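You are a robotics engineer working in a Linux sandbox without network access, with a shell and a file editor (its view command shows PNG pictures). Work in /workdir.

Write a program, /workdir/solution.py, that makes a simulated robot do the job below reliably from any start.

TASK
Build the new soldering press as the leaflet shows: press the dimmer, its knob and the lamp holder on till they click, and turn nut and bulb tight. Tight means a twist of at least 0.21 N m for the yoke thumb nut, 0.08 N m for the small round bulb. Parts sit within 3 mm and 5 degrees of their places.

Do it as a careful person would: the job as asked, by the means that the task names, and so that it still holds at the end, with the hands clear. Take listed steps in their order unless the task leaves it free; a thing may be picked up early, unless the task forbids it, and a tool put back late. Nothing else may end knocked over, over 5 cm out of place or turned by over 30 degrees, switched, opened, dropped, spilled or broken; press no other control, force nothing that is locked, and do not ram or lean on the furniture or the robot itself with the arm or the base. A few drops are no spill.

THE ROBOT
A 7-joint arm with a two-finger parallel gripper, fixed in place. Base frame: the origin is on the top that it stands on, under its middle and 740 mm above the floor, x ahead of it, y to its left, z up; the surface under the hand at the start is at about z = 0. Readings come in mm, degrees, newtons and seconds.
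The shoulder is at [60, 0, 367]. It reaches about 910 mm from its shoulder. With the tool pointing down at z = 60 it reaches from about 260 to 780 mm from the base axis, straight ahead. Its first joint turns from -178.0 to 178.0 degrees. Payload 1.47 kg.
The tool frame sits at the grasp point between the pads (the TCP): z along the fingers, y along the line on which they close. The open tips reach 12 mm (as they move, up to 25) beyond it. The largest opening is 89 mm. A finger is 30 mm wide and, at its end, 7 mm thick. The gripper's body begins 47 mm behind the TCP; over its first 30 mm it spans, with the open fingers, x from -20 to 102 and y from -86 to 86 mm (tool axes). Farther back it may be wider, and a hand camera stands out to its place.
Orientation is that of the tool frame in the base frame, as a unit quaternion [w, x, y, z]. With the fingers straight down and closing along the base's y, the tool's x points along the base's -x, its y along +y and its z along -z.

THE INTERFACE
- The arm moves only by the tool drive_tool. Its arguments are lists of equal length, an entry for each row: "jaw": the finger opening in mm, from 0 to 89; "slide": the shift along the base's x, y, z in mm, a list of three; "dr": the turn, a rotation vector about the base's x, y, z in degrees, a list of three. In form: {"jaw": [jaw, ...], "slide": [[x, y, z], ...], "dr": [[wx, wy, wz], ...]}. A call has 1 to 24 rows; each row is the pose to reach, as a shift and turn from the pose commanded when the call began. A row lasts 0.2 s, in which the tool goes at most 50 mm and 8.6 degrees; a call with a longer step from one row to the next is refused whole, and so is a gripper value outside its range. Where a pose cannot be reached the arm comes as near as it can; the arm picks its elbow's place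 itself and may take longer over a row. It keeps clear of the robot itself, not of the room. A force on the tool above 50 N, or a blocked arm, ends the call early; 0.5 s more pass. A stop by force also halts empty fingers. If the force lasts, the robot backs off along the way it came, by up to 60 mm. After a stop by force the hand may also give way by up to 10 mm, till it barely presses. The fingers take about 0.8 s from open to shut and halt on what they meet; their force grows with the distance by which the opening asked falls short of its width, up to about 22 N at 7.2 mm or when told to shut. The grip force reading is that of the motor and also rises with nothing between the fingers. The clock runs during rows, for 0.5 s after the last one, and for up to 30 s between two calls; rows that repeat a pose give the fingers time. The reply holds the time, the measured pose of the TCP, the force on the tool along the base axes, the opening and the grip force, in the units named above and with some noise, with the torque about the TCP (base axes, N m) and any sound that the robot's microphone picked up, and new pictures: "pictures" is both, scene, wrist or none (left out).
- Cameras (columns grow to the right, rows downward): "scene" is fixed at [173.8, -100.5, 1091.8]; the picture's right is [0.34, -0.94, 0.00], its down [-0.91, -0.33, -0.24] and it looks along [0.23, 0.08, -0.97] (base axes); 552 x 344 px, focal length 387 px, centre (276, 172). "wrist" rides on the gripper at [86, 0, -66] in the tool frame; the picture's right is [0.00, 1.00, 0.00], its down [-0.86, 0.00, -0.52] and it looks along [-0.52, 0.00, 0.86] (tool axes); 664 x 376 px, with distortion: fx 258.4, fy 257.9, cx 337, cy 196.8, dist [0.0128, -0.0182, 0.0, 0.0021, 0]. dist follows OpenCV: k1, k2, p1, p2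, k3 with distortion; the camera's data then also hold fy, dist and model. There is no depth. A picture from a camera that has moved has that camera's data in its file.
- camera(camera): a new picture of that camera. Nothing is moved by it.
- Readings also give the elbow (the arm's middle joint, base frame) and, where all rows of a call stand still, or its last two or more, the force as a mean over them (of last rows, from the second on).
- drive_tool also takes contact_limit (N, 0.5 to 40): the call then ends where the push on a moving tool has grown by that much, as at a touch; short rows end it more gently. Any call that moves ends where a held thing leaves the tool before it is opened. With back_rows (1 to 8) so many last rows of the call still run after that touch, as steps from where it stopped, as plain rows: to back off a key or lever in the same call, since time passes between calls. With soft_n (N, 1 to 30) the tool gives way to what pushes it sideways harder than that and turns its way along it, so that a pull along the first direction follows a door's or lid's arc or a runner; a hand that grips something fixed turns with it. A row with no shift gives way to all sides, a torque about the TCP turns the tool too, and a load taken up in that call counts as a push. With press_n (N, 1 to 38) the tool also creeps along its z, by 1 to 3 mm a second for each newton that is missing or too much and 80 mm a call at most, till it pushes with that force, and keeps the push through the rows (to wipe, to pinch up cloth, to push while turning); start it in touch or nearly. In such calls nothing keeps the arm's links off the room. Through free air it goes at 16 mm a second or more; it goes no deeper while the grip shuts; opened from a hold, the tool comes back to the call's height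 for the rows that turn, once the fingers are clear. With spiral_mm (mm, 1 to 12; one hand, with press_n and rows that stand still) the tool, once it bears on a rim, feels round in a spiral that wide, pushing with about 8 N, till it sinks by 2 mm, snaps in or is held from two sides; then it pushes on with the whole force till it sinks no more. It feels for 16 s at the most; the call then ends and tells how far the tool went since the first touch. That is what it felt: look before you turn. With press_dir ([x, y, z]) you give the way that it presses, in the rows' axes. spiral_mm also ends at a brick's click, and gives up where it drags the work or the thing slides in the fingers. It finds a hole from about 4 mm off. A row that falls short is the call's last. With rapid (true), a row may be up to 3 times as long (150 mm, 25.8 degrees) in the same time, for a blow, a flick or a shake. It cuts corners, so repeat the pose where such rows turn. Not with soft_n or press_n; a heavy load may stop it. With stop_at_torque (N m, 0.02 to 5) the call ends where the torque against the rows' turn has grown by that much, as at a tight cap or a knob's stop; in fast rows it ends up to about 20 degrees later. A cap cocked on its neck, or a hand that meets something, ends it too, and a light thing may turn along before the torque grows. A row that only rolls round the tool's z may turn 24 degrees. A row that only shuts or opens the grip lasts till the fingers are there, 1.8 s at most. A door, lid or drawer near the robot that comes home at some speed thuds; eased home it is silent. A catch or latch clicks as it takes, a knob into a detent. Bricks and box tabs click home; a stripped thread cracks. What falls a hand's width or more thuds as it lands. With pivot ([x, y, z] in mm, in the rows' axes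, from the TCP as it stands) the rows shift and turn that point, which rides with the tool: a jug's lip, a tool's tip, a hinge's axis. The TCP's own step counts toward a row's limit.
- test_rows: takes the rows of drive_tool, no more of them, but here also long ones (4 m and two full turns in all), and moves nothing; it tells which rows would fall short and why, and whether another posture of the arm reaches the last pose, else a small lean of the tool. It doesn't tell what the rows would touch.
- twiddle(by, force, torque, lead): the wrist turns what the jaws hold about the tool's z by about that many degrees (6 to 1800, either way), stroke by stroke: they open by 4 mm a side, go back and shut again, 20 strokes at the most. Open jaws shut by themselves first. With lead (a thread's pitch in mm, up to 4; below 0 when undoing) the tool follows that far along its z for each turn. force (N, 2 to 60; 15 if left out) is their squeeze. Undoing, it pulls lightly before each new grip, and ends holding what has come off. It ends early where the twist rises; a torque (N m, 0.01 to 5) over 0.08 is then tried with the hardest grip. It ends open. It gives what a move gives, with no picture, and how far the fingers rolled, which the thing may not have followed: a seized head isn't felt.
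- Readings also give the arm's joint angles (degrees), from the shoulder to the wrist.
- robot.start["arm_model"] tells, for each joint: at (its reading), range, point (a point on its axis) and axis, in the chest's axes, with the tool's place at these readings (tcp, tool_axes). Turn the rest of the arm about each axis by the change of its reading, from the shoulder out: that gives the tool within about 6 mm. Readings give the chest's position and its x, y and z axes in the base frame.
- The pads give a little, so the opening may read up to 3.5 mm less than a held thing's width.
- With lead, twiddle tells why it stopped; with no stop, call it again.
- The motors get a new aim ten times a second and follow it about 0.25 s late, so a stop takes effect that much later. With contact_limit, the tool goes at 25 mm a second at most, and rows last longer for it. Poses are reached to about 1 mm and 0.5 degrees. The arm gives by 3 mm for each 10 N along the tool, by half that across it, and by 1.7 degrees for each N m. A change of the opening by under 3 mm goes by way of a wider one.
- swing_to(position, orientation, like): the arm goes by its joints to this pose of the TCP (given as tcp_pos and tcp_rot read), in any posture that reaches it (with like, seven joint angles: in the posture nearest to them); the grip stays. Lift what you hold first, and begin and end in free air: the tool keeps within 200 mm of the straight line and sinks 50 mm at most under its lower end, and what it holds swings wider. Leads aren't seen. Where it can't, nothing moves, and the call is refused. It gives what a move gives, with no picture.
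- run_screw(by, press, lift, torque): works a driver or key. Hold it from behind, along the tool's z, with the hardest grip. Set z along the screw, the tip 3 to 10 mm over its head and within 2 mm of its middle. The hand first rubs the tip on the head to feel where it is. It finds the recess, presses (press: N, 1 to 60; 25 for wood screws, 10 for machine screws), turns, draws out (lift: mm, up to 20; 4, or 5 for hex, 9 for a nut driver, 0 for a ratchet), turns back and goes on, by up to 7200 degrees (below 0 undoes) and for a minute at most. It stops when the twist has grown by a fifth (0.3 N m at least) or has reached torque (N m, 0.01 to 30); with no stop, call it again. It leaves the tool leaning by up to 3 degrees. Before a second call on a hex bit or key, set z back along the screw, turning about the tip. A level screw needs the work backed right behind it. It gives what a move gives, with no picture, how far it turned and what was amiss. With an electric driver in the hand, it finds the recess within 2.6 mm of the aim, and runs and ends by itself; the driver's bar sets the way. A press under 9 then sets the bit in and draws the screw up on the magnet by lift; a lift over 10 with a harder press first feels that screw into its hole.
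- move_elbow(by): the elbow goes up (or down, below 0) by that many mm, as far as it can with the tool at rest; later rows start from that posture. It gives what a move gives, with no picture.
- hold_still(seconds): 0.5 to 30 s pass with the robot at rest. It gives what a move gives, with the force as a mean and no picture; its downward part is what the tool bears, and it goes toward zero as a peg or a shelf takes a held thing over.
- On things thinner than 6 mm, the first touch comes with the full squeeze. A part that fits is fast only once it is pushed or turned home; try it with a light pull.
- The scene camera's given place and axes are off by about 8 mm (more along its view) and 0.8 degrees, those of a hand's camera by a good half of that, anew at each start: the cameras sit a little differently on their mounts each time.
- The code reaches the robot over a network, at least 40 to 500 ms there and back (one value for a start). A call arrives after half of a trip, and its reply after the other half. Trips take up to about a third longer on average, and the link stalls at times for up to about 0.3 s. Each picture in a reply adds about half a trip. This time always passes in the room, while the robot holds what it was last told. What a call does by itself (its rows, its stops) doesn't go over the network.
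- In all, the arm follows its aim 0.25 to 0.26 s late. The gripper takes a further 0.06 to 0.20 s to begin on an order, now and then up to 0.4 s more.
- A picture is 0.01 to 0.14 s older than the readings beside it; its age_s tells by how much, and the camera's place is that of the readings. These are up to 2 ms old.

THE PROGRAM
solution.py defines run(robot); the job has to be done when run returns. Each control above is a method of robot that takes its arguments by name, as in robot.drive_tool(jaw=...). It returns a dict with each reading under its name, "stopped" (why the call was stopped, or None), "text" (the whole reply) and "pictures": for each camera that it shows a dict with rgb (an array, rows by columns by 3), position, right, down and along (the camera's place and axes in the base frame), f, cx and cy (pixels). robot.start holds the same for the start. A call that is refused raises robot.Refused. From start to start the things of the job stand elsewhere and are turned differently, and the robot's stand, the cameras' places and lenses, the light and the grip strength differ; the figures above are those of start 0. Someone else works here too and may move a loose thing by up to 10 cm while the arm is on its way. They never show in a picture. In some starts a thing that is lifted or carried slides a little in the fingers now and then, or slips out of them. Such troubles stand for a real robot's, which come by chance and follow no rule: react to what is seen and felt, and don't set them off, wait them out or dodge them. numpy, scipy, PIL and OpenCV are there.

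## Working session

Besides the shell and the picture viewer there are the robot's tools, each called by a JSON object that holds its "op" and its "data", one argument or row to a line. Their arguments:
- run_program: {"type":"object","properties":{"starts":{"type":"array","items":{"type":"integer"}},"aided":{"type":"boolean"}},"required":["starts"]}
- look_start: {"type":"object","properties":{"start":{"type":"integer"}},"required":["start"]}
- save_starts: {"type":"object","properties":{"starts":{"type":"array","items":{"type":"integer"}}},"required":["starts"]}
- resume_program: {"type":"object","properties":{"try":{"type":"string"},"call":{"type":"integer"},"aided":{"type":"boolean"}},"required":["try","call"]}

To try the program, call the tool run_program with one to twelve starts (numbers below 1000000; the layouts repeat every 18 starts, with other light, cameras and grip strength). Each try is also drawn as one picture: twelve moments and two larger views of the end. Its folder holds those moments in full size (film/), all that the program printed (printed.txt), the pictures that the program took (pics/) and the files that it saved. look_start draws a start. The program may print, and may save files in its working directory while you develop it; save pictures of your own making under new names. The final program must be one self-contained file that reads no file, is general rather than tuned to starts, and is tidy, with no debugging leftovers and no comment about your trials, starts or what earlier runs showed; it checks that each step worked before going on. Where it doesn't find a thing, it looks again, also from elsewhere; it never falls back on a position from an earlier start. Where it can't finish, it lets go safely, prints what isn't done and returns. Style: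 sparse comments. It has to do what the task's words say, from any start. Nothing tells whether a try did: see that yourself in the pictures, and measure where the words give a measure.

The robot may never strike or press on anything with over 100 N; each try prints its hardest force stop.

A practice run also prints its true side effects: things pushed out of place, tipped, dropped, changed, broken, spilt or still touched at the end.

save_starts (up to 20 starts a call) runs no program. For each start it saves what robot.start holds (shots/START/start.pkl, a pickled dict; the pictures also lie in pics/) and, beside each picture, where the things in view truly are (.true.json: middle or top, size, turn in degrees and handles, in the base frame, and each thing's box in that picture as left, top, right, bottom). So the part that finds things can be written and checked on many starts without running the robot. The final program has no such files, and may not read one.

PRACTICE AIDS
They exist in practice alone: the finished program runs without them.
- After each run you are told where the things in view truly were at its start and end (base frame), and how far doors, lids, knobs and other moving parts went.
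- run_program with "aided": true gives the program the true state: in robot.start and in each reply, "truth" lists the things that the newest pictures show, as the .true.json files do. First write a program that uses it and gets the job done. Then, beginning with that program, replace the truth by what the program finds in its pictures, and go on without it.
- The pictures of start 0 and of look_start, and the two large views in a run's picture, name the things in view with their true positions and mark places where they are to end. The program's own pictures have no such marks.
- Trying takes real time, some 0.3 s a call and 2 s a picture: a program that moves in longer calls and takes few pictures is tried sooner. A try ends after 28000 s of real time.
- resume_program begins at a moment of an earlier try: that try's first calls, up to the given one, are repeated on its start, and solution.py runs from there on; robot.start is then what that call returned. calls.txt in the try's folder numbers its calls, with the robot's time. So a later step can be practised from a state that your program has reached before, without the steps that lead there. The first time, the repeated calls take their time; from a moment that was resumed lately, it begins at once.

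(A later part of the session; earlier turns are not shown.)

```bash
cd /workdir; cat src/50_arm.py src/55_watch.py
```

```text
# ---------------------------------------------------------------- moving

class Trouble(Exception):
    pass


class Dropped(Trouble):
    pass


class Cramped(Trouble):
    pass


class Declined(Trouble):
    pass


def tool_pose(reading):
    w, x, y, z = reading['tcp_rot']
    T = shift(reading['tcp_pos'])
    T[:3, :3] = Rotation.from_quat([x, y, z, w]).as_matrix()
    return T


def room_for(T, q, blocks, hand):
    return np.minimum(clearance(placed(T, hand), blocks), clearance(arm_balls(q), blocks))


def spaced(path, step, angle=8.0):
    """Rows along a dense path, none longer than the given step."""
    rows, last = [], path[0]
    for T, after in zip(path[1:], path[2:] + [None]):
        if after is None or np.any(np.array(gap(last, after)) > (step, angle)):
            rows += line(last, T, step, angle)
            last = T
    return rows


class Arm:
    def __init__(self, robot):
        self.robot = robot
        self.reading = robot.start
        self.jaw = 89.0
        self.snaps = self.pops = 0  # snap joints heard to take and to come off
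        self.resume()

    @property
    def tool(self):
        return tool_pose(self.reading)

    @property
    def joints(self):
        return np.array(self.reading['joint angles'])

    @property
    def opening(self):
        return self.reading['opening']

    @property
    def force(self):
        return np.array(self.reading.get('mean force') or self.reading['ft_force'])

    def resume(self):
        """Takes the measured pose for the commanded one; later readings refine that."""
        self.aim, self.readings = shift(-self.give()) @ self.tool, 1

    def give(self):
        """How far the present force pushes the tool from its commanded place."""
        force, z = self.force, self.tool[:3, 2]
        return 0.15 * (force + z * (force @ z)) * (np.linalg.norm(force) > 3)

    def call(self, name, **arguments):
        try:
            reply = getattr(self.robot, name)(**arguments)
        except self.robot.Refused as refusal:
            raise Declined(f'{name} was refused: {refusal}')
        heard = reply.get('heard') or ''
        self.snaps += heard.count('snap')
        self.pops += heard.count('pop')
        if 'tcp_pos' in reply:
            self.reading = reply
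        return reply

    def rows(self, poses, jaw=None, **options):
        """Runs through the poses; tells whether the last one was reached without a stop."""
        self.jaw = self.jaw if jaw is None else float(np.clip(jaw, 0, 89))
        poses = list(poses)
        while poses:
            some, poses = poses[:24], poses[24:]
            self.call('drive_tool', jaw=[self.jaw] * len(some),
                      slide=[(T[:3, 3] - self.aim[:3, 3]).tolist() for T in some],
                      dr=[rotvec(T @ inv(self.aim)).tolist() for T in some], **options)
            stop = self.reading['stopped']
            if stop and 'line' in stop:
                path = sum((line(a, b, 0.1, 0.2) for a, b in zip([self.aim] + some, some)), [self.aim])
                self.aim = min(path, key=lambda T: sum(gap(T, self.tool)))
            elif stop and 'measured' in stop:
                self.aim = self.tool
            elif stop or 'press_n' in options or 'soft_n' in options:
                self.resume()
            else:
                self.aim = some[-1]
            if stop:
                return False
        if not options and np.linalg.norm(self.force) < 2.5 and gap(self.aim, self.tool)[0] < 8:
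            self.readings = min(self.readings + 1, 4)
            self.aim = blend(self.aim, self.tool, 1 / self.readings)
        return True

    def straight(self, goal, step=30.0, **options):
        return self.rows(line(self.aim, goal, step, 8), **options)

    def raise_by(self, height, **options):
        return self.straight(shift(height * Z) @ self.aim, **options)

    def touch(self, goal, limit, step=5.0):
        """Goes straight to the goal unless something is met; tells whether it got there."""
        return self.rows(line(self.aim, goal, step, 2), contact_limit=limit)

    def settle(self, goal, tolerance, point=(0, 0, 0)):
        """Nudges the tool till this point of it is over its goal. The arm lands differently at each height."""
        for rise in (0, 0.5, -0.5, 1, 0.25, 1.4, -0.25, 0.75, -0.8, 1.2, 0):
            miss = apply(goal, point) - apply(self.tool, point)
            if np.hypot(*miss[:2]) < tolerance and abs(miss[2]) < 1.8:
                break
            if not self.rows([shift(miss * (0.5, 0.5, 1) + rise * Z) @ self.aim], contact_limit=5):
                break

    def set_jaw(self, jaw):
        self.rows([self.aim], jaw)

    def swing(self, T, q):
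        x, y, z, w = Rotation.from_matrix(T[:3, :3]).as_quat()
        self.call('swing_to', position=T[:3, 3].tolist(), orientation=[w, x, y, z], like=q.tolist())
        self.resume()
        return not self.reading['stopped']

    def route(self, goal, q_goal, blocks, hand):
        """Up, across by the joints and down again, as low as is clear of the blocks."""
        start, q_start = self.aim, self.joints
        spare = room_for([start, goal], [q_start, q_goal], blocks, hand) - 2.5
        lowest = min(start[2, 3], goal[2, 3])

        def legs(T, q, height):
            rise = max(0, height - T[2, 3])
            inward = unit((SHOULDER - T[:3, 3]) * [1, 1, 0])
            ways = [(-T[:3, 2], 0), (2 * Z + inward, 0), (2 * Z - inward, 0), (Z, 20), (Z + inward, 0), (Z, 40)]
            for way, lean in [(Z, 0)] + ways * int(rise > 0):
                leaning = about(T[:3, 3], turn(np.cross(Z, inward), lean)) @ T
                leg = [T] + line(T, shift(unit(way) * rise / max(unit(way)[2], 0.5)) @ leaning, 12)
                q_leg, room = solve(leg, q)
                if room.min() > min(room[0], 0) - 1.5:
                    yield leg, q_leg, room_for(leg, q_leg, blocks, hand)

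        def wanted(path, ends, most):
            run = np.cumsum([0] + [np.dot(gap(a, b), (1, 2)) for a, b in zip(path, path[1:])])
            ways = np.array([run, run[-1] - run])
            return np.minimum(ends[:, None] + 0.08 * np.maximum(ways - 80, 0), most).min(0)

        for (least, most), rise in product(((11, 18), (3, 9)), (0, 40, 80, 120, 160, 200, 250, 300, 360, 430)):
            ends = np.minimum(spare, least)
            ups = [leg for leg in legs(start, q_start, lowest + rise) if leg[2].min() > ends[0]]
            downs = [leg for leg in legs(goal, q_goal, lowest + rise) if leg[2].min() > ends[1]]
            for (up, q_up, room_up), (down, q_down, room_down) in product(ups[:2], downs[:2]):
                n = int(np.abs(q_down[-1] - q_up[-1]).max() / 1.5 + gap(up[-1], down[-1])[0] / 25) + 2
                q_mid = np.linspace(q_up[-1], q_down[-1], n)
                across = [up[-1]] + list(chain(q_mid[1:-1])[2]) + [down[-1]]
                room = np.concatenate([room_up, room_for(across, q_mid, blocks, hand), room_down[::-1]])
                if np.all(room >= wanted(up + across + down[::-1], ends, most)):
                    return up, across, q_mid, down[::-1]
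        raise Trouble('no clear way')

    def travel(self, goal, q_goal, blocks, hand):
        for _ in range(3):
            up, across, q_mid, down = self.route(goal, q_goal, blocks, hand)
            if np.abs(q_mid[-1] - q_mid[0]).max() < 22:
                done = self.rows(spaced(up, 35) + spaced(across, 40) + spaced(down, 35))
            else:
                done = gap(up[0], up[-1])[0] < 1 or self.rows(spaced(up, 35))
                halts = swings(across)
                for first, last in zip([0] + halts, halts):
                    try:
                        done = done and self.swing(across[last], q_mid[last])
                    except Declined:
                        done = self.rows(spaced([self.aim] + across[first + 1:last + 1], 40))
                done = done and self.rows(spaced([self.aim] + down, 35))
            if not done:
                raise Trouble(f'stopped on the way: {self.reading["stopped"]}')
            distance, angle = gap(self.tool, goal)
            if distance < 5 and angle < 2:
                return
            self.resume()
        raise Trouble('the arm falls short')


def swings(path):
    """Where to halt along a path by the joints, so that each piece is nearly straight and does not sag."""
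    p = np.array(path)[:, :3, 3]
    bulge = np.linalg.norm(p - np.linspace(p[0], p[-1], len(p)), axis=1).max()
    if len(p) < 5 or (bulge < 120 and p[:, 2].min() > min(p[0, 2], p[-1, 2]) - 30):
        return [len(p) - 1]
    half = len(p) // 2
    return swings(path[:half + 1]) + [half + k for k in swings(path[half:])]
# ---------------------------------------------------------------- looking

TABLE = block((-2000, 2000), (-2000, 2000), (-100, 0))
UNSEEN = block((-2000, 2000), (-2000, 2000), (0, 280))
FINE = (3, 1.5, 0.8, 0.6)


def yellow_spots(view, count=3):
    xs, ys = np.arange(0, 900, 4.0), np.arange(-700, 700, 4.0)
    grid = np.stack(np.broadcast_arrays(xs, ys[:, None], PLATE), -1)
    pixels = view.project(grid)
    r, g, b = np.moveaxis(view.sample(view.rgb, pixels).astype(np.float32) + 4, 2, 0)
    yellow = cv2.blur(np.clip(np.log(g * g / (r * b)), 0, 0.8) * (r > g) * (g > 50) * view.inside(pixels), (35, 35))
    for _ in range(count):
        j, i = np.unravel_index(yellow.argmax(), yellow.shape)
        yield grid[j, i] * (1, 1, 0)
        cv2.circle(yellow, (int(i), int(j)), 40, 0, -1)


def neighbours(base):
    """Keep-out zones round the work place: the wall, the other kits and their leaflets."""
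    zones = [block((-1200, 1200), (460, 600), (0, 1500)), block((-1200, -350), (-110, 240), (0, 50)),
             block((490, 900), (-45, 115), (0, 60))]
    for x in ((-900, -370), (385, 900)):
        zones += moved(shift(0, 248, 0) @ turn(X, 61.6), [block(x, (0, 310), (-90, 0))])
    return moved(base, zones)


class Watcher(Arm):
    """Knows where things are."""

    def __init__(self, robot):
        super().__init__(robot)
        self.lens = Lens()
        self.parts = kit()
        self.base, self.stand = Thing('base', base_shape()), Thing('stand', stand_shape())
        self.rack, self.leaflet = Thing('rack', rack_shape()), Thing('leaflet', leaflet_shape())
        self.things = {thing.name: thing for thing in
                       [self.base, self.stand, self.rack, self.leaflet] + list(self.parts.values())}
        self.zones = [UNSEEN]
        self.held = self.grasp = None
        self.width = 0.0

    def call(self, name, **arguments):
        reply = super().call(name, **arguments)
        if self.held and (self.opening < self.width - 7 or 'left the tool' in (reply['stopped'] or '')):
            part, self.held = self.held, None
            self.forget(part)
            part.lost_at, part.ghost = self.tool[:3, 3], []
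            self.resume()
            raise Dropped(f'the {part.name} slipped out of the fingers')
        return reply

    def forget(self, part):
        for rider in self.parts.values():
            if rider.parent is part:
                rider.put(rider.pose)
        part.put(None)

    def lose(self, part):
        """Has the part searched for round its last place, which the hand keeps off till then."""
        part.lost_at, part.ghost = part.middle, moved(np.eye(4), part.blocks, 25)
        self.forget(part)

    def seat(self, step):
        return self.things[step.parent].pose @ step.seat

    def screens(self, *without):
        return ROBOT + [b for thing in self.things.values() if thing not in without for b in thing.blocks]

    def obstacles(self, *without):
        ghosts = [b for part in self.parts.values() if part.local is None for b in part.ghost]
        return [TABLE] + self.zones + ghosts + self.screens(self.held, *without)

    def hand(self):
        spheres = hand_balls(self.opening)
        if self.held:
            spheres = np.vstack([spheres, placed(inv(self.grasp), self.held.shape.balls)[0]])
        return spheres

    def go(self, T, q=None):
        self.travel(T, solve(T)[0][0] if q is None else q, self.obstacles(), self.hand())

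    def snap(self):
        if self.held:
            self.held.put(self.tool @ inv(self.grasp))
        picture = self.call('camera', camera='wrist')['pictures']['wrist']
        self.lens.compare(picture['position'], self.tool)
        return View(picture, self.lens, self.tool, self.opening)

    def look(self, point, distance, lean=0.0, earlier=(), subject=None, size=15.0):
        """A picture of the point, if any place allows it, from another side than the earlier pictures."""
        sights = [-Z] + [np.sin(np.radians(a)) * compass(b) - np.cos(np.radians(a)) * Z
                         for a in (12, 24, 36, 48, 60) for b in range(0, 360, 30)]
        marks = point + size * np.array([(0, 0, 0.3), (1, 0, 0), (-1, 0, 0), (0, 1, 0), (0, -1, 0)])
        screens, tools, costs = self.screens(subject, self.held), [], []
        for sight, far in product(sights, (1, 1.2, 1.5)):
            cost = (abs(angle_between(sight, -Z) - lean) / 15 + 4 * (far - 1)
                    + 6 * hidden(marks, point - sight * distance * far, screens).mean()
                    + sum(max(0, 50 - angle_between(sight, point - view.eye)) / 10 for view in earlier))
            for roll in (0, 35, -35, 70, -70):
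                tools.append(camera_pose(point, sight, distance * far, roll))
                costs.append(cost + abs(roll) / 70)
        order = [i for i in np.argsort(costs) if tools[i][2, 2] < -0.25]
        for some in np.array_split(order, 4):
            T = np.array(tools)[some]
            q, room = solve(T)
            fine = (room > 5) & (room_for(T, q, self.obstacles(), self.hand()) > 14)
            effort = np.array(costs)[some] + np.abs(q - self.joints).max(1) / 60
            for i in [i for i in np.argsort(effort) if fine[i]][:3]:
                try:
                    self.go(T[i], q[i])
                except Trouble:
                    if self.reading['stopped']:
                        raise
                    continue
                return [self.snap()]
        return []

    def find_base(self):
        self.raise_by(max(0, 420 - self.aim[2, 3]))
        for spot in yellow_spots(View(self.robot.start['pictures']['scene'], Lens())):
            views = []
            for lean in (0, 20):
                views += self.look(spot, 450, lean, views)
                if views:
                    chart = Chart(views, shift(spot), (200, 200), 2.5)
                    score, T = chart.search(self.base.shape, np.eye(4), range(0, 360, 3))[0]
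                    if score > 0.5:
                        self.base.pose = T
                        return views
        raise Trouble('the base is not to be seen')

    def overview(self, lean=0):
        spots = ((-230, -150), (-230, 130), (30, 150), (290, 250), (290, -60), (30, -190))
        return sum((self.look(apply(self.base.pose, (x, y, 0)), 440, lean, subject=self.base) for x, y in spots), [])

    def calibrate(self, views, widths):
        known = [thing for thing in (self.base, self.stand, self.rack) if thing.local is not None]
        poses, _ = calibrate([(thing.shape, thing.pose) for thing in known], views, self.lens, widths)
        for thing, T in zip(known, poses):
            thing.pose = shift(0, 0, -T[2, 3]) @ T
        seen = np.vstack([view.colours(self.base.shape, self.base.pose)[0] for view in views])
        self.lens.gain = (self.lens.gain * YELLOW / np.median(seen, 0)).astype(np.float32)

    def find_furniture(self, thing, views, middle, half, yaws, rise=4.0, shape=None):
        shape = shape or thing.shape
        chart = Chart(views, self.base.pose @ shift(*middle, 0), half, 3.0 if rise < 5 else 5.0, ROBOT, rise)
        fits = [fit(shape, T, views, (8, 8, 0.01, 0.01, 0.01, 3), self.screens(thing, *self.parts.values()))
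                for _, T in chart.search(shape, np.eye(4), yaws, 3, 25)]
        best = max(fits, key=lambda f: f.support)
        if best.support > 0.33:
            thing.pose = best.pose
        return best.support > 0.33

    def find_stand(self, views):
        loaded = stand_shape()
        for name, place in STAND_PLACES.items():
            if 'rod' not in name and self.parts[name].parent in (None, self.stand):
                loaded.add(self.parts[name].shape, shift(place))
        return self.find_furniture(self.stand, views, (-230, 50), (250, 290), range(-45, 46, 3), shape=loaded)

    def survey(self):
        views = self.find_base()
        for lean in (0, 18):
            views += self.overview(lean)
            self.calibrate(views, (8, 6, 4, 3, 2, 1))
            self.find_furniture(self.rack, views, (250, 60), (250, 300), range(0, 360, 3))
            if (self.find_furniture(self.leaflet, views, (0, 330), (400, 330), np.arange(-21, 22, 1.5), 268 / 12)
                    and self.find_stand(views)):
                break
        else:
            raise Trouble('the stand or the leaflet is not to be seen')
        for name, place in STAND_PLACES.items():
            self.parts[name].put(self.stand.pose @ shift(place), self.stand)
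        self.calibrate(views, (2, 1))
        self.find_parts([part for part in self.parts.values() if part.local is None], views)
        self.zones = neighbours(self.base.pose)
        close = []
        for lean in (35, 35, 10):
            close += self.look(apply(self.base.pose, (0, -20, 35)), 200, lean, close, self.base)
        self.calibrate(views + close, (3, 2, 1, 0.7, 0.7))
        return views + close

    def find_again(self, thing):
        """Looks for the base, the stand or the rack round its last place."""
        views = []
        for lean in (0, 22):
            views += self.look(thing.pose[:3, 3], 450, lean, views, thing)
        if thing is self.stand:
            return self.find_stand(views)
        middle = apply(inv(self.base.pose), thing.pose[:3, 3])[:2]
        return self.find_furniture(thing, views, middle, (260, 260), range(0, 360, 3))

    def refit(self, thing, views):
        """Follows small shifts of a thing; tells whether the pictures leave no doubt that it has stayed."""
        slack = (1.5, 1.5, 0.1, 0.05, 0.05, 0.5) if thing is self.base else (0.5, 0.5, 0.3, 0.3, 0.3, 1)
        found = fit(thing.shape, thing.pose, views, slack, self.screens(thing), pivot=thing.pose[:3, 3], widths=FINE)
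        note('refit', thing.name, '%.2f n %d' % (found.support, found.count), (inv(thing.pose) @ found.pose)[:3, 3], rotvec(inv(thing.pose) @ found.pose))
        if found.support > 0.3 and found.count > 25:
            thing.pose = found.pose
        return found.support > 0.3 or found.count < 100

    def haunts(self, part):
        """Holes, pegs and seats that may hold the part, with the heights at which it can rest there."""
        step, found = STEPS[part.name], []
        if part.name in STAND_PLACES:
            depth = {'iron': 100, 'rod': 32}.get(part.name.split()[-1], 12)
            found.append((self.stand.pose @ shift(STAND_PLACES[part.name]), [depth, 0]))
        if part.name in RACK_PLACES and self.rack.local is not None:
            found += [(self.rack.pose @ turn(Z, yaw) @ shift(RACK_PLACES[part.name]), [25, 0]) for yaw in (0, 180)]
        if step.parent == 'base' or self.things[step.parent].parent not in (None, self.stand):
            found.append((self.seat(step), step.rims + [0]))
        return found

    def sunk(self, part, T):
        """How far the part, at this pose, has to go up to be out of such a place."""
        depths = [heights[0] - H[2, 3] for place, heights in self.haunts(part) for H in [inv(place) @ T]
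                  if np.hypot(*H[:2, 3]) < 6 and H[2, 3] > -6 and H[2, 2] > 0.975]
        return max([0] + depths)

    def judge(self, part, T, views, slack=(4, 4, 2, 3, 3, 8), widths=FINE):
        """The part fitted from this start, with a score for how well edges and colours agree."""
        screens = self.screens(part)
        found = fit(part.shape, T, views, slack, screens, widths=widths)
        likely = found.support * min(1, found.count / 50) + 0.5 * colour_match(part.shape, found.pose, views, screens)
        found.score = likely / part.shape.cover
        if not self.sunk(part, found.pose):
            overlap = -clearance(placed(found.pose, part.shape.balls), screens + [TABLE])[0]
            found.score -= 0.05 * np.clip(overlap - 3, 0, 10)
        return found

    def find_parts(self, parts, views, middle=None, half=(400, 400), fallen=False, doubt=0.1):
        """Searches the views for the parts; those that are not there are forgotten."""
        area = self.base.pose.copy()
        area[:3, 3] = apply(area, (50, 40, 0)) if middle is None else middle * (1, 1, 0)
        tall = ROBOT + self.leaflet.blocks + self.base.blocks[-2:]
        chart = Chart(views, area, half, 2.0 if max(half) > 200 else 1.5, tall)
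        starts = {}
        for part in parts:
            step = np.degrees(12 / np.linalg.norm(np.diff(part.shape.bounds, axis=0)))
            rests = part.rests if fallen or part.name in RACK_PLACES else part.rests[:1]
            hits = [hit for rest in rests for floor in (0, PLATE, 30)[:3 if fallen else 1]
                    for hit in chart.search(part.shape, shift(floor * Z) @ rest, part.yaws(rest, step), 3)]
            starts[part] = [T for _, T in sorted(hits, key=lambda hit: -hit[0])[:12 if fallen else 7]]
            if fallen or part.name in RACK_PLACES:
                starts[part] += [T @ shift(h * Z) for T, heights in self.haunts(part) for h in heights]
            self.forget(part)
        for _ in range(min(2, len(parts))):
            for part in parts:
                best = max((self.judge(part, T, views) for T in starts[part]), key=lambda f: f.score)
                part.put(best.pose if best.score > part.least + doubt else None)
                note('found', part.name, '%.2f' % best.score, best.pose[:3, 3], best.pose[2, 2:3] * 10)

    def look_at(self, part, lean, earlier):
        size = np.diff(part.shape.bounds, axis=0)[0]
        return self.look(part.middle, 150 + 0.7 * size.max(), lean, earlier, part, size.min() / 2)

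    def close_up(self, part, doubt):
        """Two near pictures of the part, which is fitted anew if it is there."""
        views = []
        for lean in (40, 40) if part.middle[2] > 80 else (15, 35):
            views += self.look_at(part, lean, views)
        starts = [shift(6 * d) @ part.pose for d in (0 * X, X, -X, Y, -Y)]
        starts += [part.pose @ turn(Z, 180)] * (part.turns == 1)
        best = max((self.judge(part, T, views) for T in starts), key=lambda f: f.score)
        note('close', part.name, len(views), 'score %.2f support %.2f n %d' % (best.score, best.support, best.count), gap(best.pose, part.pose), best.pose[2, 2:])
        if best.score < part.least + doubt:
            return None
        part.pose = part.levelled(best.pose)
        if part.ends and part.pose[2, 2] < 0.9:
            self.tell_ends_apart(part, views)
        return views

    def tell_ends_apart(self, part, views):
        for end in part.ends:
            views = views + self.look(apply(part.pose, end.middle), 140, 10, subject=part, size=8)

        def support(T):
            return sum(max(fit(end, T @ shift(d * Z), views, (0.5, 0.5, 2, 0.1, 0.1, 0.1), self.screens(part), T,
                               widths=FINE[1:]).support for d in range(-8, 9, 4)) for end in part.ends)

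        note('ends', len(views), support(part.pose) * 10, support(part.pose @ about(part.shape.middle, turn(X, 180))) * 10)
        part.pose = max(part.pose, part.pose @ about(part.shape.middle, turn(X, 180)), key=support)

    def locate(self, part):
        """Finds the part: where it was last seen, then round that place, then all over the bench."""
        for attempt, doubt in enumerate((0.1, 0.1, 0.05, 0, 0, 0)):
            if part.local is not None:
                views = self.close_up(part, doubt)
                if not views and part.parent is self.stand and self.find_again(self.stand):
                    views = self.close_up(part, doubt)
                if views:
                    return views
                self.lose(part)
            if part.lost_at is not None and attempt < 2:
                views = []
                for lean in (0, 25, 25):
                    views += self.look(part.lost_at * (1, 1, 0), 360, lean, views)
                self.find_parts([part], views, part.lost_at, (170, 170), fallen=True, doubt=doubt)
            else:
                self.find_parts([part], self.overview(14 * (attempt % 3)), fallen=True, doubt=doubt)
            part.lost_at = None
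        raise Trouble(f'the {part.name} is not to be seen')
```

```bash
cd /workdir; cat src/60_grasp.py src/65_handle.py
```

```text
# ---------------------------------------------------------------- choosing grasps

PAD, SLACK, BACK, HOVER = 34.0, 11.0, 45.0, 14.0


def open_and_shut(width):
    """The hand's spheres round a part of this width; all but the fingers' get a margin."""
    spheres = np.vstack([hand_balls(width + SLACK), hand_balls(width)])
    spheres[:, 3] += np.interp(spheres[:, 2], (-60, -10), (4, 0))
    return np.unique(spheres, axis=0)


class Grasps:
    """Tool poses in the part's frame, with the widths that they close on and how poorly they hold."""

    def __init__(self, poses, widths, costs):
        self.poses, self.widths, self.costs = np.array(poses), np.array(widths), np.array(costs)

    @classmethod
    def on(cls, part):
        found = []
        weight = np.average(part.shape.balls[:, :3], 0, part.shape.balls[:, 3] ** 3)
        for axis, width, centre, half in part.grips:
            across, tip, half = np.cross(Z, axis), tip_reach(width), np.array(half, float)
            face = centre + np.array([(a, a, b) for a, b in product(np.linspace(-1, 1, 11), repeat=2)]) * half
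            along = np.eye(3)[half.argmax()] * half.max()
            anchors = centre + np.outer((-0.55, 0, 0.55) if half.max() > 21 else [0], along)
            hand = hand_balls(width + SLACK)
            hand = np.vstack([hand - (0, 0, back, 0) for back in (0, 15, 30)])
            for pitch, side in product(range(-170, 181, 10), (1, -1) if part.turns == 1 else [1]):
                z = np.sin(np.radians(pitch)) * across - np.cos(np.radians(pitch)) * Z
                for anchor, bite in product(anchors, (-6, -2, 1, 4, 8, 13, 19)):
                    G = frame(np.cross(side * axis, z), side * axis, z, anchor - z * (tip - bite))
                    p = apply(inv(G), face)
                    p = p[(np.abs(p[:, 0]) < 15) & (p[:, 2] < tip) & (p[:, 2] > tip - PAD)]
                    if len(p) > 10 and tip - p[:, 2].min() > 6:
                        lever = np.linalg.norm(np.cross(apply(G, p.mean(0)) - weight, Z))
                        cost = (8 / (np.linalg.norm(p[:, ::2].std(0)) + 2) + max(0, 13 - tip + p[:, 2].min()) / 4
                                + abs(p[:, 0].mean()) / 8 + lever / 25)
                        if clearance(placed(G, hand), part.shape.blocks)[0] > 2.5:
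                            found.append((G, width, cost))
        return cls(*zip(*found))


def strain(T, hand, blocks, rise):
    """What speaks against these tool poses, for a part that comes or goes straight up and a hand that
    comes or goes along its fingers."""
    cost = (np.degrees(np.arccos(np.clip(-T[:, 2, 2], -1, 1))) / 40) ** 2 + 4 * np.abs(T[:, 2, 1])
    live = np.flatnonzero((T[:, 2, 2] < 0.05) & (np.abs(T[:, 2, 1]) < 0.55))
    least = np.full(len(T), 60.0)
    stations = [(0, 0), (rise, 0), (0, BACK), (0, 15)] + [(up, 0) for up in np.arange(18, rise - 5, 18)]
    for up, back in stations:
        P = shift(up * Z) @ T[live] @ shift(-back * Z)
        least[live] = np.minimum(least[live], clearance(placed(P, hand), blocks))
        live = live[least[live] > 1.2]
    seed, spare = None, np.full(len(T), 99.0)
    for up, back in stations[:3]:
        if len(live):
            q, room = solve(shift(up * Z) @ T[live] @ shift(-back * Z), seed, 12 if seed is None else 7)
            spare[live] = np.minimum(spare[live], room)
            fine = (room > 2) & (clearance(arm_balls(q), blocks) > 10)
            live, seed = live[fine], q[fine]
    total = np.full(len(T), np.inf)
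    if len(live):
        cost[live] += 2 * (solve(shift((rise + 70) * Z) @ T[live], seed, 8)[1] < 0)
    total[live] = (cost + 2.5 * np.exp(-least / 4) + 1.5 * np.exp(-spare / 10))[live]
    return total


def rate(poses, grasps, blocks, rise, wanted=True):
    """The strain for each pose of the part with each grasp."""
    costs = np.full((len(poses), len(grasps.poses)), np.inf)
    for width in np.unique(grasps.widths):
        some = np.flatnonzero((grasps.widths == width) & wanted)
        T = (np.array(poses)[:, None] @ grasps.poses[some]).reshape(-1, 4, 4)
        costs[:, some] = strain(T, open_and_shut(width), blocks, rise).reshape(len(poses), -1)
    return costs


def ways_round(part, T):
    """The poses that look the same as this one; a round part that lies is taken from its sides only."""
    poses = T @ part.spins
    return poses if part.turns else poses[np.abs(poses[:, 2, 0]) < 0.55]


Hold = namedtuple('Hold', 'pose grasp width')


class Planner(Watcher):
    """Chooses how to take a part, and whether to set it down on the way for another grasp."""

    def __init__(self, robot):
        super().__init__(robot)
        self.grasps = {}
        self.tried = []

    def grasps_on(self, part):
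        if part.shape not in self.grasps:
            self.grasps[part.shape] = Grasps.on(part)
        return self.grasps[part.shape]

    def lift(self, part):
        """How far the part has to go straight up to come free."""
        return max(20, self.sunk(part, part.pose) + 10)

    def rate_seat(self, step, grasps, wanted=True, margin=0.0):
        """For each grasp the least strain at the seat, and the part's pose when it is let go."""
        part, seat = self.parts[step.part], self.seat(step)
        blocks = moved(np.eye(4), self.obstacles(part), margin)
        best, where = np.full(len(grasps.poses), np.inf), np.zeros((len(grasps.poses), 4, 4))
        entry = seat @ shift(step.rims[0] * Z)
        eyes = ((shift(HOVER * Z) @ entry @ part.spins)[:, None] @ grasps.poses @ CAMERA)[..., :3, 3]
        blind = hidden(eyes.reshape(-1, 3), entry[:3, 3] + Z, moved(np.eye(4), self.base.blocks[-2:-1], 5))
        blind = 1.5 * blind.reshape(eyes.shape[:2])
        for drop in (0, 15, 30, 50, 75, 110) if step.slides else [0]:
            poses = seat @ shift(drop * Z) @ part.spins
            costs = rate(poses, grasps, blocks, step.rims[0] - drop + HOVER, wanted & (best > drop / 8 + 1.5))
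            costs += drop / 8 + blind
            better = costs.min(0) < best
            best[better], where[better] = costs.min(0)[better], poses[costs.argmin(0)[better]]
        return best, where

    def free_spot(self, part):
        grid = np.array([(x, y, 0) for x in range(-300, 301, 15) for y in range(-300, 216, 15)], float)
        spots, seam = apply(self.base.pose, grid), np.abs(grid[:, 1] + 110) < 30
        probes = np.column_stack([spots + 12 * Z, np.full(len(spots), 60.0)])[:, None]
        tall = probes + (0, 0, 90, 30)
        blocks = self.zones + self.screens(part)
        room = np.minimum(clearance(probes, blocks), 25) + 0.5 * np.minimum(clearance(tall, blocks), 25)
        far = np.abs(np.linalg.norm(spots - SHOULDER * (1, 1, 0), axis=1) - 400)
        return spots[(room - 0.15 * far - 10 * seam).argmax()]

    def plan_drag(self, part):
        """A pose with a corner of the shut fingertips just over the part, and a clear way toward the robot."""
        body, blocks, hand = placed(part.pose, part.shape.balls)[0], self.obstacles(part), open_and_shut(0)
        x, y, _ = part.middle - SHOULDER
        bearing = np.degrees(np.arctan2(y, x))
        top = shift(*part.middle[:2], (body[:, 2] + body[:, 3]).max())
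        T = np.array([top @ turn(Z, bearing + yaw) @ turn(Y, 180 - slant) @ turn(Z, roll)
                      for yaw, slant, roll in product(range(-75, 76, 3), range(34, 67, 4), range(5, 360, 10))])
        T = T[np.abs(T[:, 2, :3]).min(1) > 0.38]
        corners = np.column_stack([-np.sign(T[:, 2, :2]) * (15, 7), np.full(len(T), tip_reach(0))])
        T[:, :3, 3] -= np.einsum('nij,nj->ni', T[:, :3, :3], corners)
        T = T[clearance(placed(T, hand), blocks) > 0]

        def room(poses):
            q, spare = solve(poses)
            return np.minimum(room_for(poses, q, blocks, hand), 2 * spare)

        T = T[np.argsort(-room(T))[:80]] if len(T) else T
        above = shift(5 * Z) @ T
        for aside in sorted(range(-80, 81, 8), key=abs) if len(T) else []:
            way = -110 * compass(bearing + aside)
            moves = np.array([shift(share * way) for share in np.linspace(0, 1, 7)])
            if clearance(placed(shift(3 * Z) @ moves[1:], body), blocks).min() > 0:
                stations = [move @ T for move in moves] + [move @ above @ shift(-BACK * Z) for move in moves[::6]]
                least = np.min([room(poses) for poses in stations], 0)
                if least.max() > 3:
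                    return Hold(part.pose, inv(part.pose) @ above[least.argmax()], 0), way
        raise Trouble(f'the {part.name} is out of reach')

    def stages(self, part, grasps, wanted=True):
        """Ways to set the part down on free bench: the poses that look alike, and their strains."""
        spot, blocks, found = shift(self.free_spot(part)), self.obstacles(part), []
        for rest in part.rests[:3 if part.turns else 2]:
            for yaw in part.yaws(rest, 45):
                poses = ways_round(part, spot @ turn(Z, yaw) @ rest)
                found.append((poses, rate(poses, grasps, blocks, 20, wanted) + 3 + 3 * (rest[2, 2] < 0.99)))
        return found

    def staleness(self, T):
        """A cost for tool poses like those that were tried before, since a part is taken again after a failure."""
        weights = np.array([2, 2, 2, 1 / 12])
        return sum(2 * np.exp(-(((T - old) * weights) ** 2).sum((-2, -1))) for old in self.tried)

    def plan(self, step):
        """How to take the part, and where to set it down first if that grasp does not do for its seat."""
        part = self.parts[step.part]
        grasps, poses = self.grasps_on(part), ways_round(part, part.pose)
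        slant = np.degrees(np.arccos(np.clip(-grasps.poses[:, 2, 2], -1, 1)))
        for most in (15, 65, 181):
            taking = rate(poses, grasps, self.obstacles(part), self.lift(part), slant < most) + grasps.costs
            taking += self.staleness(poses[:, None] @ grasps.poses)
            ahead = self.rate_seat(step, grasps, np.isfinite(taking.min(0)))[0]
            if (taking + ahead).min() < 4 + most / 16:
                break
        stage = [None] * len(ahead)
        if (taking + ahead).min() > 11:
            ahead, stages = self.rate_seat(step, grasps)[0], self.stages(part, grasps)
            for _ in range(2):
                rest_costs = [(costs + grasps.costs + ahead).min() for _, costs in stages]
                for (places, costs), onward in zip(stages, rest_costs):
                    for g in np.flatnonzero(costs.min(0) + onward < ahead):
                        ahead[g], stage[g] = costs[:, g].min() + onward, places[costs[:, g].argmin()]
        k, g = np.unravel_index((taking + ahead).argmin(), taking.shape)
        if not np.isfinite(taking[k, g] + ahead[g]):
            raise Cramped(f'no grasp fits the {part.name}')
        note('plan', part.name, 'slant %.0f hold %.1f take %.1f ahead %.1f' % (slant[g], grasps.costs[g], taking[k, g] - grasps.costs[g], ahead[g]), 'stage' if stage[g] is not None else '', grasps.poses[g][:3, 3])
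        self.tried.append(poses[k] @ grasps.poses[g])
        return Hold(poses[k], grasps.poses[g], grasps.widths[g]), stage[g]
# ---------------------------------------------------------------- taking and letting go

def centred(H, grasp):
    """The part's pose in the tool's frame, once the fingers have pushed it to their middle."""
    at = apply(H @ grasp, 15 * Z)
    return shift(0, -at[1], 0) @ about(at, swing_onto(H[:3, :3] @ grasp[:3, 1], Y)) @ H


class Handler(Planner):
    def reach(self, part, views, hold):
        """Brings the open fingers round the part, after a last look at it."""
        T, grasp, self.width = hold
        self.set_jaw(hold.width + SLACK)
        self.go(T @ grasp @ shift(-BACK * Z))
        view = self.snap()
        near, both = (self.judge(part, T, some, (2, 2, 1, 1, 1, 3), FINE[1:]) for some in ([view], views + [view]))
        note('before', part.name, 'score %.2f support %.2f n %d' % (near.score, near.support, near.count), gap(near.pose, T), gap(both.pose, T))
        if near.score < 0.7 * part.least and near.count > 35:
            raise Trouble(f'the {part.name} is no longer there')
        part.pose = T = part.levelled(both.pose) if T[2, 2] > 0.995 else both.pose
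        self.straight(T @ grasp @ shift(-(BACK - 5) * Z))
        if not self.touch(T @ grasp, 6):
            self.back_off()
            raise Trouble(f'the fingers met something at the {part.name}')
        self.settle(T @ grasp, 0.6)

    def shut(self, part):
        self.set_jaw(0)
        note('closed', self.opening, self.width, self.reading['grasp_force'], self.force)
        if not self.width - 5 < self.opening < self.width + 2.5:
            self.width = max(self.width, self.opening)
            self.let_go()
            raise Trouble(f'the {part.name} is not between the fingers')

    def take(self, part, views, hold):
        self.reach(part, views, hold)
        self.shut(part)
        lift = self.lift(part)
        self.held, self.grasp = part, inv(centred(inv(self.tool) @ part.pose, hold.grasp))
        self.check_grasp(self.snap(), slides=False)
        top = self.aim[2, 3] + lift
        for _ in range(3):
            if self.touch(shift((top - self.aim[2, 3]) * Z) @ self.aim, 12):
                return
        self.let_go()
        raise Trouble(f'the {part.name} does not come free')

    def drag(self, part, views):
        """Draws a part that no grasp gets at toward the robot, with a fingertip on its top."""
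        hold, way = self.plan_drag(part)
        self.reach(part, views, hold)
        self.set_jaw(0)
        if not self.touch(shift(-14 * Z) @ self.aim, 2, 1.3):
            note('drag', way, self.tool[:3, 3] - (part.pose @ hold.grasp)[:3, 3], self.force)
            self.rows(line(self.aim, shift(way) @ self.aim, 5, 2), press_n=3, press_dir=[0, 0, -1])
            note('dragged', self.tool[:3, 3] - (part.pose @ hold.grasp)[:3, 3], self.force)
            part.pose = shift(way) @ part.pose
        self.raise_by(8)
        self.back_off()

    def check_grasp(self, view, slides=True):
        """Fits the held part to a picture, also for the case that it has slid down or turned between the pads."""
        part, tool = self.held, view.tool
        start, pad, y = tool @ inv(self.grasp), apply(tool, 15 * Z), tool[:3, 1]
        down = unit(y * y[2] - Z)

        def fitted(falls, angles, play):
            fits = [fit(part.shape, shift(fall * down) @ about(pad, turn(y, angle)) @ start, [view],
                        (0.25, 0.15, play[0], 0.1, play[1], 0.2), self.screens(part),
                        frame(np.cross(y, down), y, down), pad, FINE) for fall, angle in product(falls, angles)]
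            for found in fits:
                found.score = found.support / part.shape.cover - np.dot(gap(found.pose, start), (0.006, 0.006))
            return max(fits, key=lambda found: found.score)

        best = steady = fitted([0], [0], (0.25, 0.25))
        if slides:
            fallen = fitted((0, 3, 6, 9, 13), [0], (1.5, 0.3))
            turned = fitted((0, 3, 6, 9, 13), (-12, -6, 0, 6, 12), (1.5, 1.5))
            best = max((steady, fallen), key=lambda found: found.score)
            note('in hand', part.name, 'n %d' % steady.count, *[x for f in (steady, fallen, turned) for d in [inv(tool) @ f.pose @ inv(start) @ tool] for x in ('%.2f' % f.score, apply(d, 15 * Z) - 15 * Z, rotvec(d)[1])], 'TURNED' * int(turned.score > max(1.2 * best.score + 0.04, 0.3)))
            if turned.score > max(1.2 * best.score + 0.04, 0.3):
                best = turned
        note('held', part.name, '%.2f' % best.score, apply(inv(tool) @ best.pose @ inv(start) @ tool, 15 * Z) - 15 * Z)
        self.grasp = inv(best.pose) @ tool
        part.put(best.pose)

    def back_off(self):
        self.straight(self.aim @ shift(-BACK * Z), 10)

    def let_go(self):
        if self.held:
            self.held.put(self.tool @ inv(self.grasp))
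        self.held = None
        self.set_jaw(self.width + SLACK)
        self.back_off()

    def set_down(self, place):
        self.go(shift(20 * Z) @ place @ self.grasp)
        self.check_grasp(self.snap())
        self.straight(shift(10 * Z) @ place @ self.grasp)
        self.touch(shift(-6 * Z) @ place @ self.grasp, 3, 1.5)
        self.let_go()

    def put_aside(self):
        """Sets the held part down on free bench, as it is held if none of its steady poses can be reached."""
        part = self.held
        stages = self.stages(part, Grasps([self.grasp], [self.width], [0]))
        poses, costs = min(stages, key=lambda stage: stage[1].min())
        if np.isfinite(costs.min()):
            return self.set_down(poses[costs.argmin()])
        T = self.tool.copy()
        T[:3, 3] = self.free_spot(part)
        lowest = placed(T, self.hand())[0]
        self.go(shift((20 - (lowest[:, 2] - lowest[:, 3]).min()) * Z) @ T)
        self.touch(shift(-30 * Z) @ self.aim, 3, 1.5)
        self.let_go()
```

```bash
cd /workdir; cat src/68_mount.py src/69_screw.py src/70_job.py
```

```text
# ---------------------------------------------------------------- mounting

def stairs(top, bottom, rims):
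    """Heights on the way down, close together where something may be met."""
    heights = []
    while top > bottom or not heights:
        top = max(bottom, top - (1.3 if any(-3 < top - rim < 7.5 for rim in rims) else 3.5))
        heights.append(top)
    return heights


class Guess:
    """Where a hole may be, given the spots at which it was not. The fingers centre a part along their closing line."""
    GRID = np.stack(np.meshgrid(*[np.linspace(-10, 10, 57)] * 2), -1)

    def __init__(self, closing, play):
        self.odds = (1 + ((self.GRID ** 2).sum(-1) + (self.GRID @ closing) ** 2) / 8) ** -2.2
        self.play = play

    def next_after(self, missed):
        self.odds *= 1 - 0.9 * np.exp(-np.linalg.norm(self.GRID - np.divide(missed, self.play), axis=-1) ** 4)
        return self.play * self.GRID.reshape(-1, 2)[cv2.GaussianBlur(self.odds, (0, 0), 2).argmax()]


class Fitter(Handler):
    def over_seat(self, step):
        return (inv(self.seat(step)) @ self.tool @ inv(self.grasp))[:3, 3]

    def hover(self, step):
        """Brings the held part over its seat and lines it up; gives the heights between which to let it go."""
        part, parent = self.held, self.things[step.parent]
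        for _ in range(4):
            for margin in (0, -2):
                cost, where = self.rate_seat(step, Grasps([self.grasp], [self.width], [0]), margin=margin)
                if np.isfinite(cost[0]):
                    break
            else:
                raise Trouble(f'the {part.name} cannot be seated with this grasp')
            spin = inv(self.seat(step)) @ where[0]
            drop, spin[2, 3] = spin[2, 3], step.rims[0]
            planned = self.seat(step) @ spin @ self.grasp
            self.go(shift(HOVER * Z) @ planned)
            view = self.snap()
            if not self.refit(self.base, [view]):
                self.find_again(self.base)
                continue
            self.check_grasp(view)
            if parent is not self.base:
                self.refit(parent, [view])
            goal = self.seat(step) @ spin @ self.grasp
            if np.all(np.array(gap(goal, planned)) < (4, 3)):
                goal = shift(6 * Z) @ goal
                self.rows(line(self.aim, goal, 5, 2) + [goal])
                self.settle(goal, 0.45, inv(self.grasp)[:3, 3])
                return drop + step.release
        raise Trouble(f'the {part.name} could not be lined up')

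    def lower(self, step, goal, enough, tries):
        """Feels the held part down to a height over its seat; on a rim it tries spot after spot."""
        axes = self.seat(step)[:3, :3]
        inside = max(step.rims[-1] - 8, step.rims[-1] / 2)
        level, wanted, blocked, guess = np.inf, np.zeros(2), 0, None
        for _ in range(tries):
            top = self.over_seat(step)[2]
            heights = stairs(top, goal or -5, step.rims + [0])
            arrived = self.rows([shift((h - top) * axes[:, 2]) @ self.aim for h in heights],
                                contact_limit=7 if top < inside else 3.5)
            *spot, height = self.over_seat(step)
            note('  at', np.array(spot + [height]), 'F', self.force, '' if arrived else 'touch')
            if arrived or height < enough:
                return True
            if height < level - 3:
                blocked, guess = 0, Guess((self.tool[:3, 1] @ axes)[:2], step.play)
            level, blocked = height, blocked + 1
            if height < inside and blocked > 3:
                return True
            if height < inside or (blocked == 1 and min(abs(height - rim) for rim in step.rims) > 4):
                self.rows([shift(self.tool[:3, 3] - self.aim[:3, 3] + Z) @ self.aim])
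                wanted = np.array(spot)
                continue
            last, wanted = wanted, guess.next_after(spot)
            lifted = shift(3 * axes[:, 2]) @ self.aim
            self.rows([lifted, lifted, shift(axes[:, :2] @ (wanted - (last + spot) / 2)) @ lifted])
        return False

    def insert(self, step):
        for tries in (16, 45, 70):
            if self.lower(step, *self.hover(step), tries):
                return
            self.raise_by(step.rims[0] + HOVER - self.over_seat(step)[2], step=5)
        raise Trouble(f'the {step.part} does not go in')

    def press(self, snaps):
        """Pushes down, harder bit by bit, till a snap is heard."""
        for force in (3, 5, 7, 9, 12):
            if self.snaps > snaps:
                break
            eased = shift(0.15 * self.force * (1, 1, 0)) @ self.aim
            self.rows([eased] * 7, press_n=force, press_dir=[0, 0, -1])
            note('press', force, self.force, 'snaps', self.snaps, 'pops', self.pops)

    def press_knob(self):
        """Presses with the shut fingertips: a grip on the knob would lever the dimmer off."""
        knob = self.parts['knob']
        grasp = frame(Y, X, -Z, (knob.shape.bounds[1, 2] + tip_reach(0)) * Z)
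        poses = self.seat(STEPS['knob']) @ knob.spins
        costs = rate(poses, Grasps([grasp], [0], [0]), self.obstacles(knob), 10)[:, 0]
        if not np.isfinite(costs.min()):
            raise Trouble('the knob is out of reach')
        T = poses[np.argmin(costs + [gap(pose @ grasp, self.tool)[1] / 90 for pose in poses])] @ grasp
        snaps = self.snaps
        self.set_jaw(0)
        self.go(shift(25 * Z) @ T)
        self.straight(shift(8 * Z) @ T)
        if not self.touch(shift(-4 * Z) @ T, 2, 1.3):
            note('tips at', self.tool[:3, 3] - T[:3, 3], self.force)
            self.press(snaps)
        self.back_off()
        self.set_jaw(40)

    def press_again(self, part):
        if part.name == 'knob':
            return self.press_knob()
        grasps, poses = self.grasps_on(part), ways_round(part, part.pose)
        riders = [b for rider in self.parts.values() if rider.parent is part for b in rider.blocks]
        for margin in (6, 3, 0):
            blocks = self.obstacles(part) + moved(np.eye(4), riders, margin)
            costs = rate(shift(-2 * Z) @ poses, grasps, blocks, 4) + grasps.costs
            if np.isfinite(costs.min()):
                break
        else:
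            raise Trouble(f'no grasp fits the {part.name}')
        k, g = np.unravel_index(costs.argmin(), costs.shape)
        note('press again', part.name, 'margin', margin, 'slant %.0f' % angle_between(grasps.poses[g][:3, 2], -Z))
        self.reach(part, [], Hold(poses[k], grasps.poses[g], grasps.widths[g]))
        snaps = self.snaps
        self.shut(part)
        self.press(snaps)
        self.let_go()

    def secure(self):
        """Presses the mounted snap-on parts, the nearest first, until all have clicked and none has come off."""
        parts = [self.parts[name] for name, step in STEPS.items() if step.click and self.parts[name].parent]
        parts = sorted(parts, key=lambda part: gap((part.parent if part.parent in parts else part).pose, self.tool)[0])
        for part in parts * 3:
            if self.snaps - self.pops < len(parts):
                self.press_again(part)
        if self.snaps - self.pops < len(parts):
            raise Trouble('a snap-on part does not click')

# ---------------------------------------------------------------- screwing

WRIST = np.eye(7)[6]
JAW_STEP, NIP = 1.3, 10


class Spindle:
    """The tool's poses along a thread, by the angle of the wrist. The wrist is free from first to last."""

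    def __init__(self, pose, joints, free, pitch):
        self.pose, self.joints, self.pitch = pose, joints, pitch
        self.first, self.last = max(np.split(free, np.flatnonzero(np.diff(free) > 5) + 1), key=len)[[0, -1]]
        self.middle = (self.first + self.last) / 2
        self.bias = np.zeros(3)

    def at(self, angle, rise=0.0):
        rise -= (angle - self.middle) * self.pitch / 360
        return shift(rise * Z) @ self.pose @ turn(Z, angle), self.joints + angle * WRIST


class Turner(Fitter):
    def spindle(self, step):
        """Finds the thread's axis. Pictures at opposite rolls cancel the errors of the camera's mount."""
        part = self.parts[step.part]
        _, self.width, centre, half = part.grips[0]
        T = frame(Y, X, -Z, apply(self.seat(step), (centre[2] - (half[2] or 8) + tip_reach(self.width)) * Z))
        T = T @ turn(Z, -first_guess(T[None])[0, 6])
        angles = np.arange(-165, 166, 5)
        poses = np.array([T @ turn(Z, a) for a in angles])
        room = np.min([clearance(placed(shift(up * Z) @ poses, open_and_shut(self.width)), self.obstacles(part))
                       for up in (0, BACK / 2, BACK)], 0)
        free = angles[room > 2.5]
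        pairs = [(a, a + 180) for a in free if a + 180 in free]
        if not pairs:
            raise Trouble(f'there is no room to turn the {step.part}')
        spindle, spots = Spindle(T, solve(T)[0][0], free, step.thread.pitch), []
        self.set_jaw(self.width + SLACK)
        for angle in sorted(pairs[len(pairs) // 2], key=lambda a: abs(a - self.joints[6])):
            self.go(*spindle.at(angle, BACK))
            if not self.refit(self.base, [self.snap()]):
                raise Trouble('the base has moved')
            spots.append(apply(self.base.pose, STEPS.get(step.parent, step).seat[:3, 3]))
        spindle.pose[:2, 3] = np.mean(spots, 0)[:2]
        note('spindle', spindle.first, spindle.last, spots[0] - spots[1])
        return spindle

    @contextmanager
    def straddling(self, spindle, angle):
        """The open fingers are round the threaded part at the start, and clear of it afterwards."""
        self.go(*spindle.at(angle, BACK))
        try:
            if not self.touch(spindle.at(angle)[0], 4):
                raise Trouble('the fingers met something at the thread')
            yield
        finally:
            self.let_go()

    def roll(self, spindle, angle):
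        """Turns by the wrist joint alone, which wobbles least."""
        T, joints = spindle.at(angle)
        self.swing(shift(spindle.bias) @ T, joints)

    def land(self, spindle, angle):
        """Rolls the open hand to this angle, again if it comes to rest off the axis."""
        self.set_jaw(self.width + SLACK)
        for k in range(10):
            self.roll(spindle, angle + k % 2 * 2)
            miss = (spindle.pose - self.tool)[:3, 3] * (1, 1, 0)
            if np.all(np.abs(miss @ self.tool[:3, :2]) < (0.6, 0.25)):
                break
            spindle.bias = np.clip(spindle.bias + 0.5 * miss, -1.2, 1.2)
        note('landed', k + 1, miss @ self.tool[:3, :3], spindle.bias)

    def feel(self, spindle):
        """The pinched part pulls the hand onto its axis along the closing line."""
        y = self.tool[:3, 1]
        pull = y @ (self.tool - spindle.pose)[:3, 3] + y @ self.force / 8
        spindle.pose[:3, 3] += 0.5 * y * np.clip(pull, -1, 1)
        note('  felt', 'j7 %.0f pull %.2f' % (self.joints[6], pull), 'F', self.force @ self.tool[:3, :3], 'grip', self.reading['grasp_force'], 'M %.2f' % self.reading['ft_torque'][2])

    def pinch(self, force):
        for steps in np.arange(np.ceil(force / 3), 6):
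            self.rows([self.aim] * 3, self.width - JAW_STEP * steps)
            if self.reading['grasp_force'] > force:
                return
        raise Trouble('there is nothing between the fingers')

    def stroke(self, spindle, force):
        """Pinches and turns step by step, till the wrist's run ends or a pop is heard; yields each step's twist."""
        pops = self.pops
        self.land(spindle, spindle.first)
        self.pinch(force)
        for angle in np.arange(spindle.first + NIP, spindle.last + 1, NIP):
            if self.pops == pops:
                self.feel(spindle)
                self.roll(spindle, angle)
            if self.pops > pops:
                return
            yield self.reading['ft_torque'][2]

    def screw_bulb(self, step):
        """A slight push on the bulb unclips the holder, so it is run down with a light grip.

        The firmer grip for the last steps still slips before the twist does harm.
        """
        height = (inv(self.seat(step)) @ self.parts['bulb'].pose)[2, 3]
        left, strokes = min(height, 7) * 360 / step.thread.pitch, 0
        while strokes < 25:
            self.secure()
            spindle, pops = self.spindle(step), self.pops
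            with self.straddling(spindle, spindle.first):
                while self.pops == pops and strokes < 25:
                    strokes, twists, running = strokes + 1, [0, 0], left > 0
                    for twist in self.stroke(spindle, 1.2 if running else 6):
                        left -= NIP
                        twists.append(twist)
                        if min(twists[-3:]) > step.thread.torque:
                            return
                        if running and left <= 0:
                            break
        raise Trouble('the bulb does not come tight')

    def screw_nut(self, step):
        pitch, torque = step.thread
        spindle = self.spindle(step)
        with self.straddling(spindle, spindle.middle):
            for _ in range(6):
                stop = self.call('twiddle', by=1800, force=15, torque=torque, lead=pitch)['stopped']
                self.resume()
                if stop:
                    break
        if 'rose to the torque' not in (stop or ''):
            raise Trouble(f'the nut does not come tight: {stop}')
# ---------------------------------------------------------------- the job

class Builder(Turner):
    def __init__(self, robot):
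        super().__init__(robot)
        self.done = set()

    def mounted(self, name):
        return self.parts[name].parent is self.things[STEPS[name].parent]

    def accept(self, step, T, screwed):
        """Keeps the part with what carries it, if this pose is its seat or, till it is screwed down, its thread."""
        part, seat = self.parts[step.part], self.seat(step)
        x, y, height = apply(inv(seat) @ T, part.shape.middle) - part.shape.middle
        angle = min(gap(T, place)[1] for place in seat @ part.spins) if part.turns else angle_between(T[:3, 2], Z)
        aside, above, askew = (4.5, 13, 10) if step.thread and not screwed else (2.8, 2.8, 4.5)
        fine = np.hypot(x, y) < aside and -2.8 < height < above and angle < askew
        if fine:
            part.put(part.levelled(T), self.things[step.parent])
        return fine

    def in_seat(self, step, views, screwed):
        part, seat = self.parts[step.part], self.seat(step)
        place = min(seat @ part.spins, key=lambda T: gap(T, part.pose)[1])
        rests = [0] + step.rims[-1:] + ([4, 8] if step.thread else [])
        best = max((self.judge(part, place @ shift(h * Z), views, (1, 1, 2, 1.5, 1.5, 2)) for h in rests),
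                   key=lambda found: found.score)
        note('seated?', part.name, 'score %.2f support %.2f n %d' % (best.score, best.support, best.count), (inv(seat) @ best.pose)[:3, 3], 'tilt %.1f' % angle_between(best.pose[:3, 2], Z))
        return best.score > part.least and self.accept(step, best.pose, screwed)

    def confirm(self, step, views, screwed=True):
        """Looks from several sides whether the part is in its seat."""
        part = self.parts[step.part]
        size = np.diff(part.shape.bounds, axis=0)[0]
        middle = apply(self.seat(step), part.shape.middle)
        for lean in (45, 35, 55):
            views = views + self.look(middle, 150 + 0.7 * size.max(), lean, views, part, size.min() / 2)
            if len(views) > 1 and self.in_seat(step, views[-2:], screwed):
                return True
        return False

    def mount(self, step):
        """Takes the part to its seat, by way of the bench if it needs another grasp."""
        part = self.parts[step.part]
        for _ in range(5):
            views = self.locate(part)
            if self.accept(step, part.pose, screwed=False):
                return
            try:
                hold, stage = self.plan(step)
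            except Cramped:
                if self.sunk(part, part.pose):
                    raise
                self.drag(part, views)
                continue
            self.take(part, views, hold)
            if stage is None:
                break
            self.set_down(stage)
        else:
            raise Trouble(f'the {part.name} could not be taken the right way round')
        snaps = self.snaps
        self.insert(step)
        if step.click and step.part != 'knob':
            self.press(snaps)
        self.let_go()
        if step.part == 'knob':
            self.press_knob()
        if not self.confirm(step, [self.snap()], screwed=False):
            raise Trouble(f'the {part.name} is not in its seat')

    def assemble(self, step):
        if self.held:
            self.put_aside()
        self.secure()
        self.mount(step)
        self.secure()
        if step.thread:
            (self.screw_bulb if step.part == 'bulb' else self.screw_nut)(step)
            if not self.confirm(step, [self.snap()]):
                raise Trouble(f'the {step.part} is not screwed home')
        self.done.add(step.part)

    def review(self):
        """Looks whether the base is in place, and the mounted parts that nothing else holds down."""
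        views = []
        for _ in range(3):
            views += self.look(apply(self.base.pose, (0, -10, 80)), 330, 40, views, self.base)
        if not self.refit(self.base, views):
            self.find_again(self.base)
        for name, step in reversed(STEPS.items()):
            part, screwed = self.parts[name], name in self.done
            covered = any(STEPS[other].covers == name for other in self.parts if self.mounted(other))
            if self.mounted(name) and not covered and not step.slides:
                if not self.in_seat(step, views, screwed) and not self.confirm(step, [], screwed):
                    part.put(part.pose)
                    self.done.discard(name)

    def recover(self, part, trouble):
        self.resume()
        if self.held:
            self.put_aside()
        if isinstance(trouble, Dropped):
            self.set_jaw(self.width + SLACK)
            self.touch(self.aim @ shift(-BACK * Z), 8)
        elif part.local is not None and part.parent is None:
            self.lose(part)
        self.review()

    def build(self):
        setbacks = dict.fromkeys(STEPS, 0)
        while len(self.done) < len(STEPS):
            step = next(step for name, step in STEPS.items() if name not in self.done)
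            checkpoint(self, step.part)
            try:
                self.assemble(step)
                if len(self.done) == len(STEPS):
                    self.review()
            except Trouble as trouble:
                print(f'{step.part}: {trouble}')
                setbacks[step.part] += 1
                if setbacks[step.part] > 5:
                    return
                with suppress(Trouble):
                    self.recover(self.parts[step.part], trouble)

    def leave(self):
        if self.held:
            self.put_aside()
        self.look(apply(self.base.pose, (0, -60, 100)), 420, 20, subject=self.base)


def run(robot):
    builder = Builder(robot)
    try:
        restore(builder) or builder.survey()
        builder.build()
        builder.leave()
    except Trouble as trouble:
        print(trouble)
    missing = [name for name in STEPS if name not in builder.done]
    print('Not done: ' + ', '.join(missing) if missing else 'The press is built.')
```

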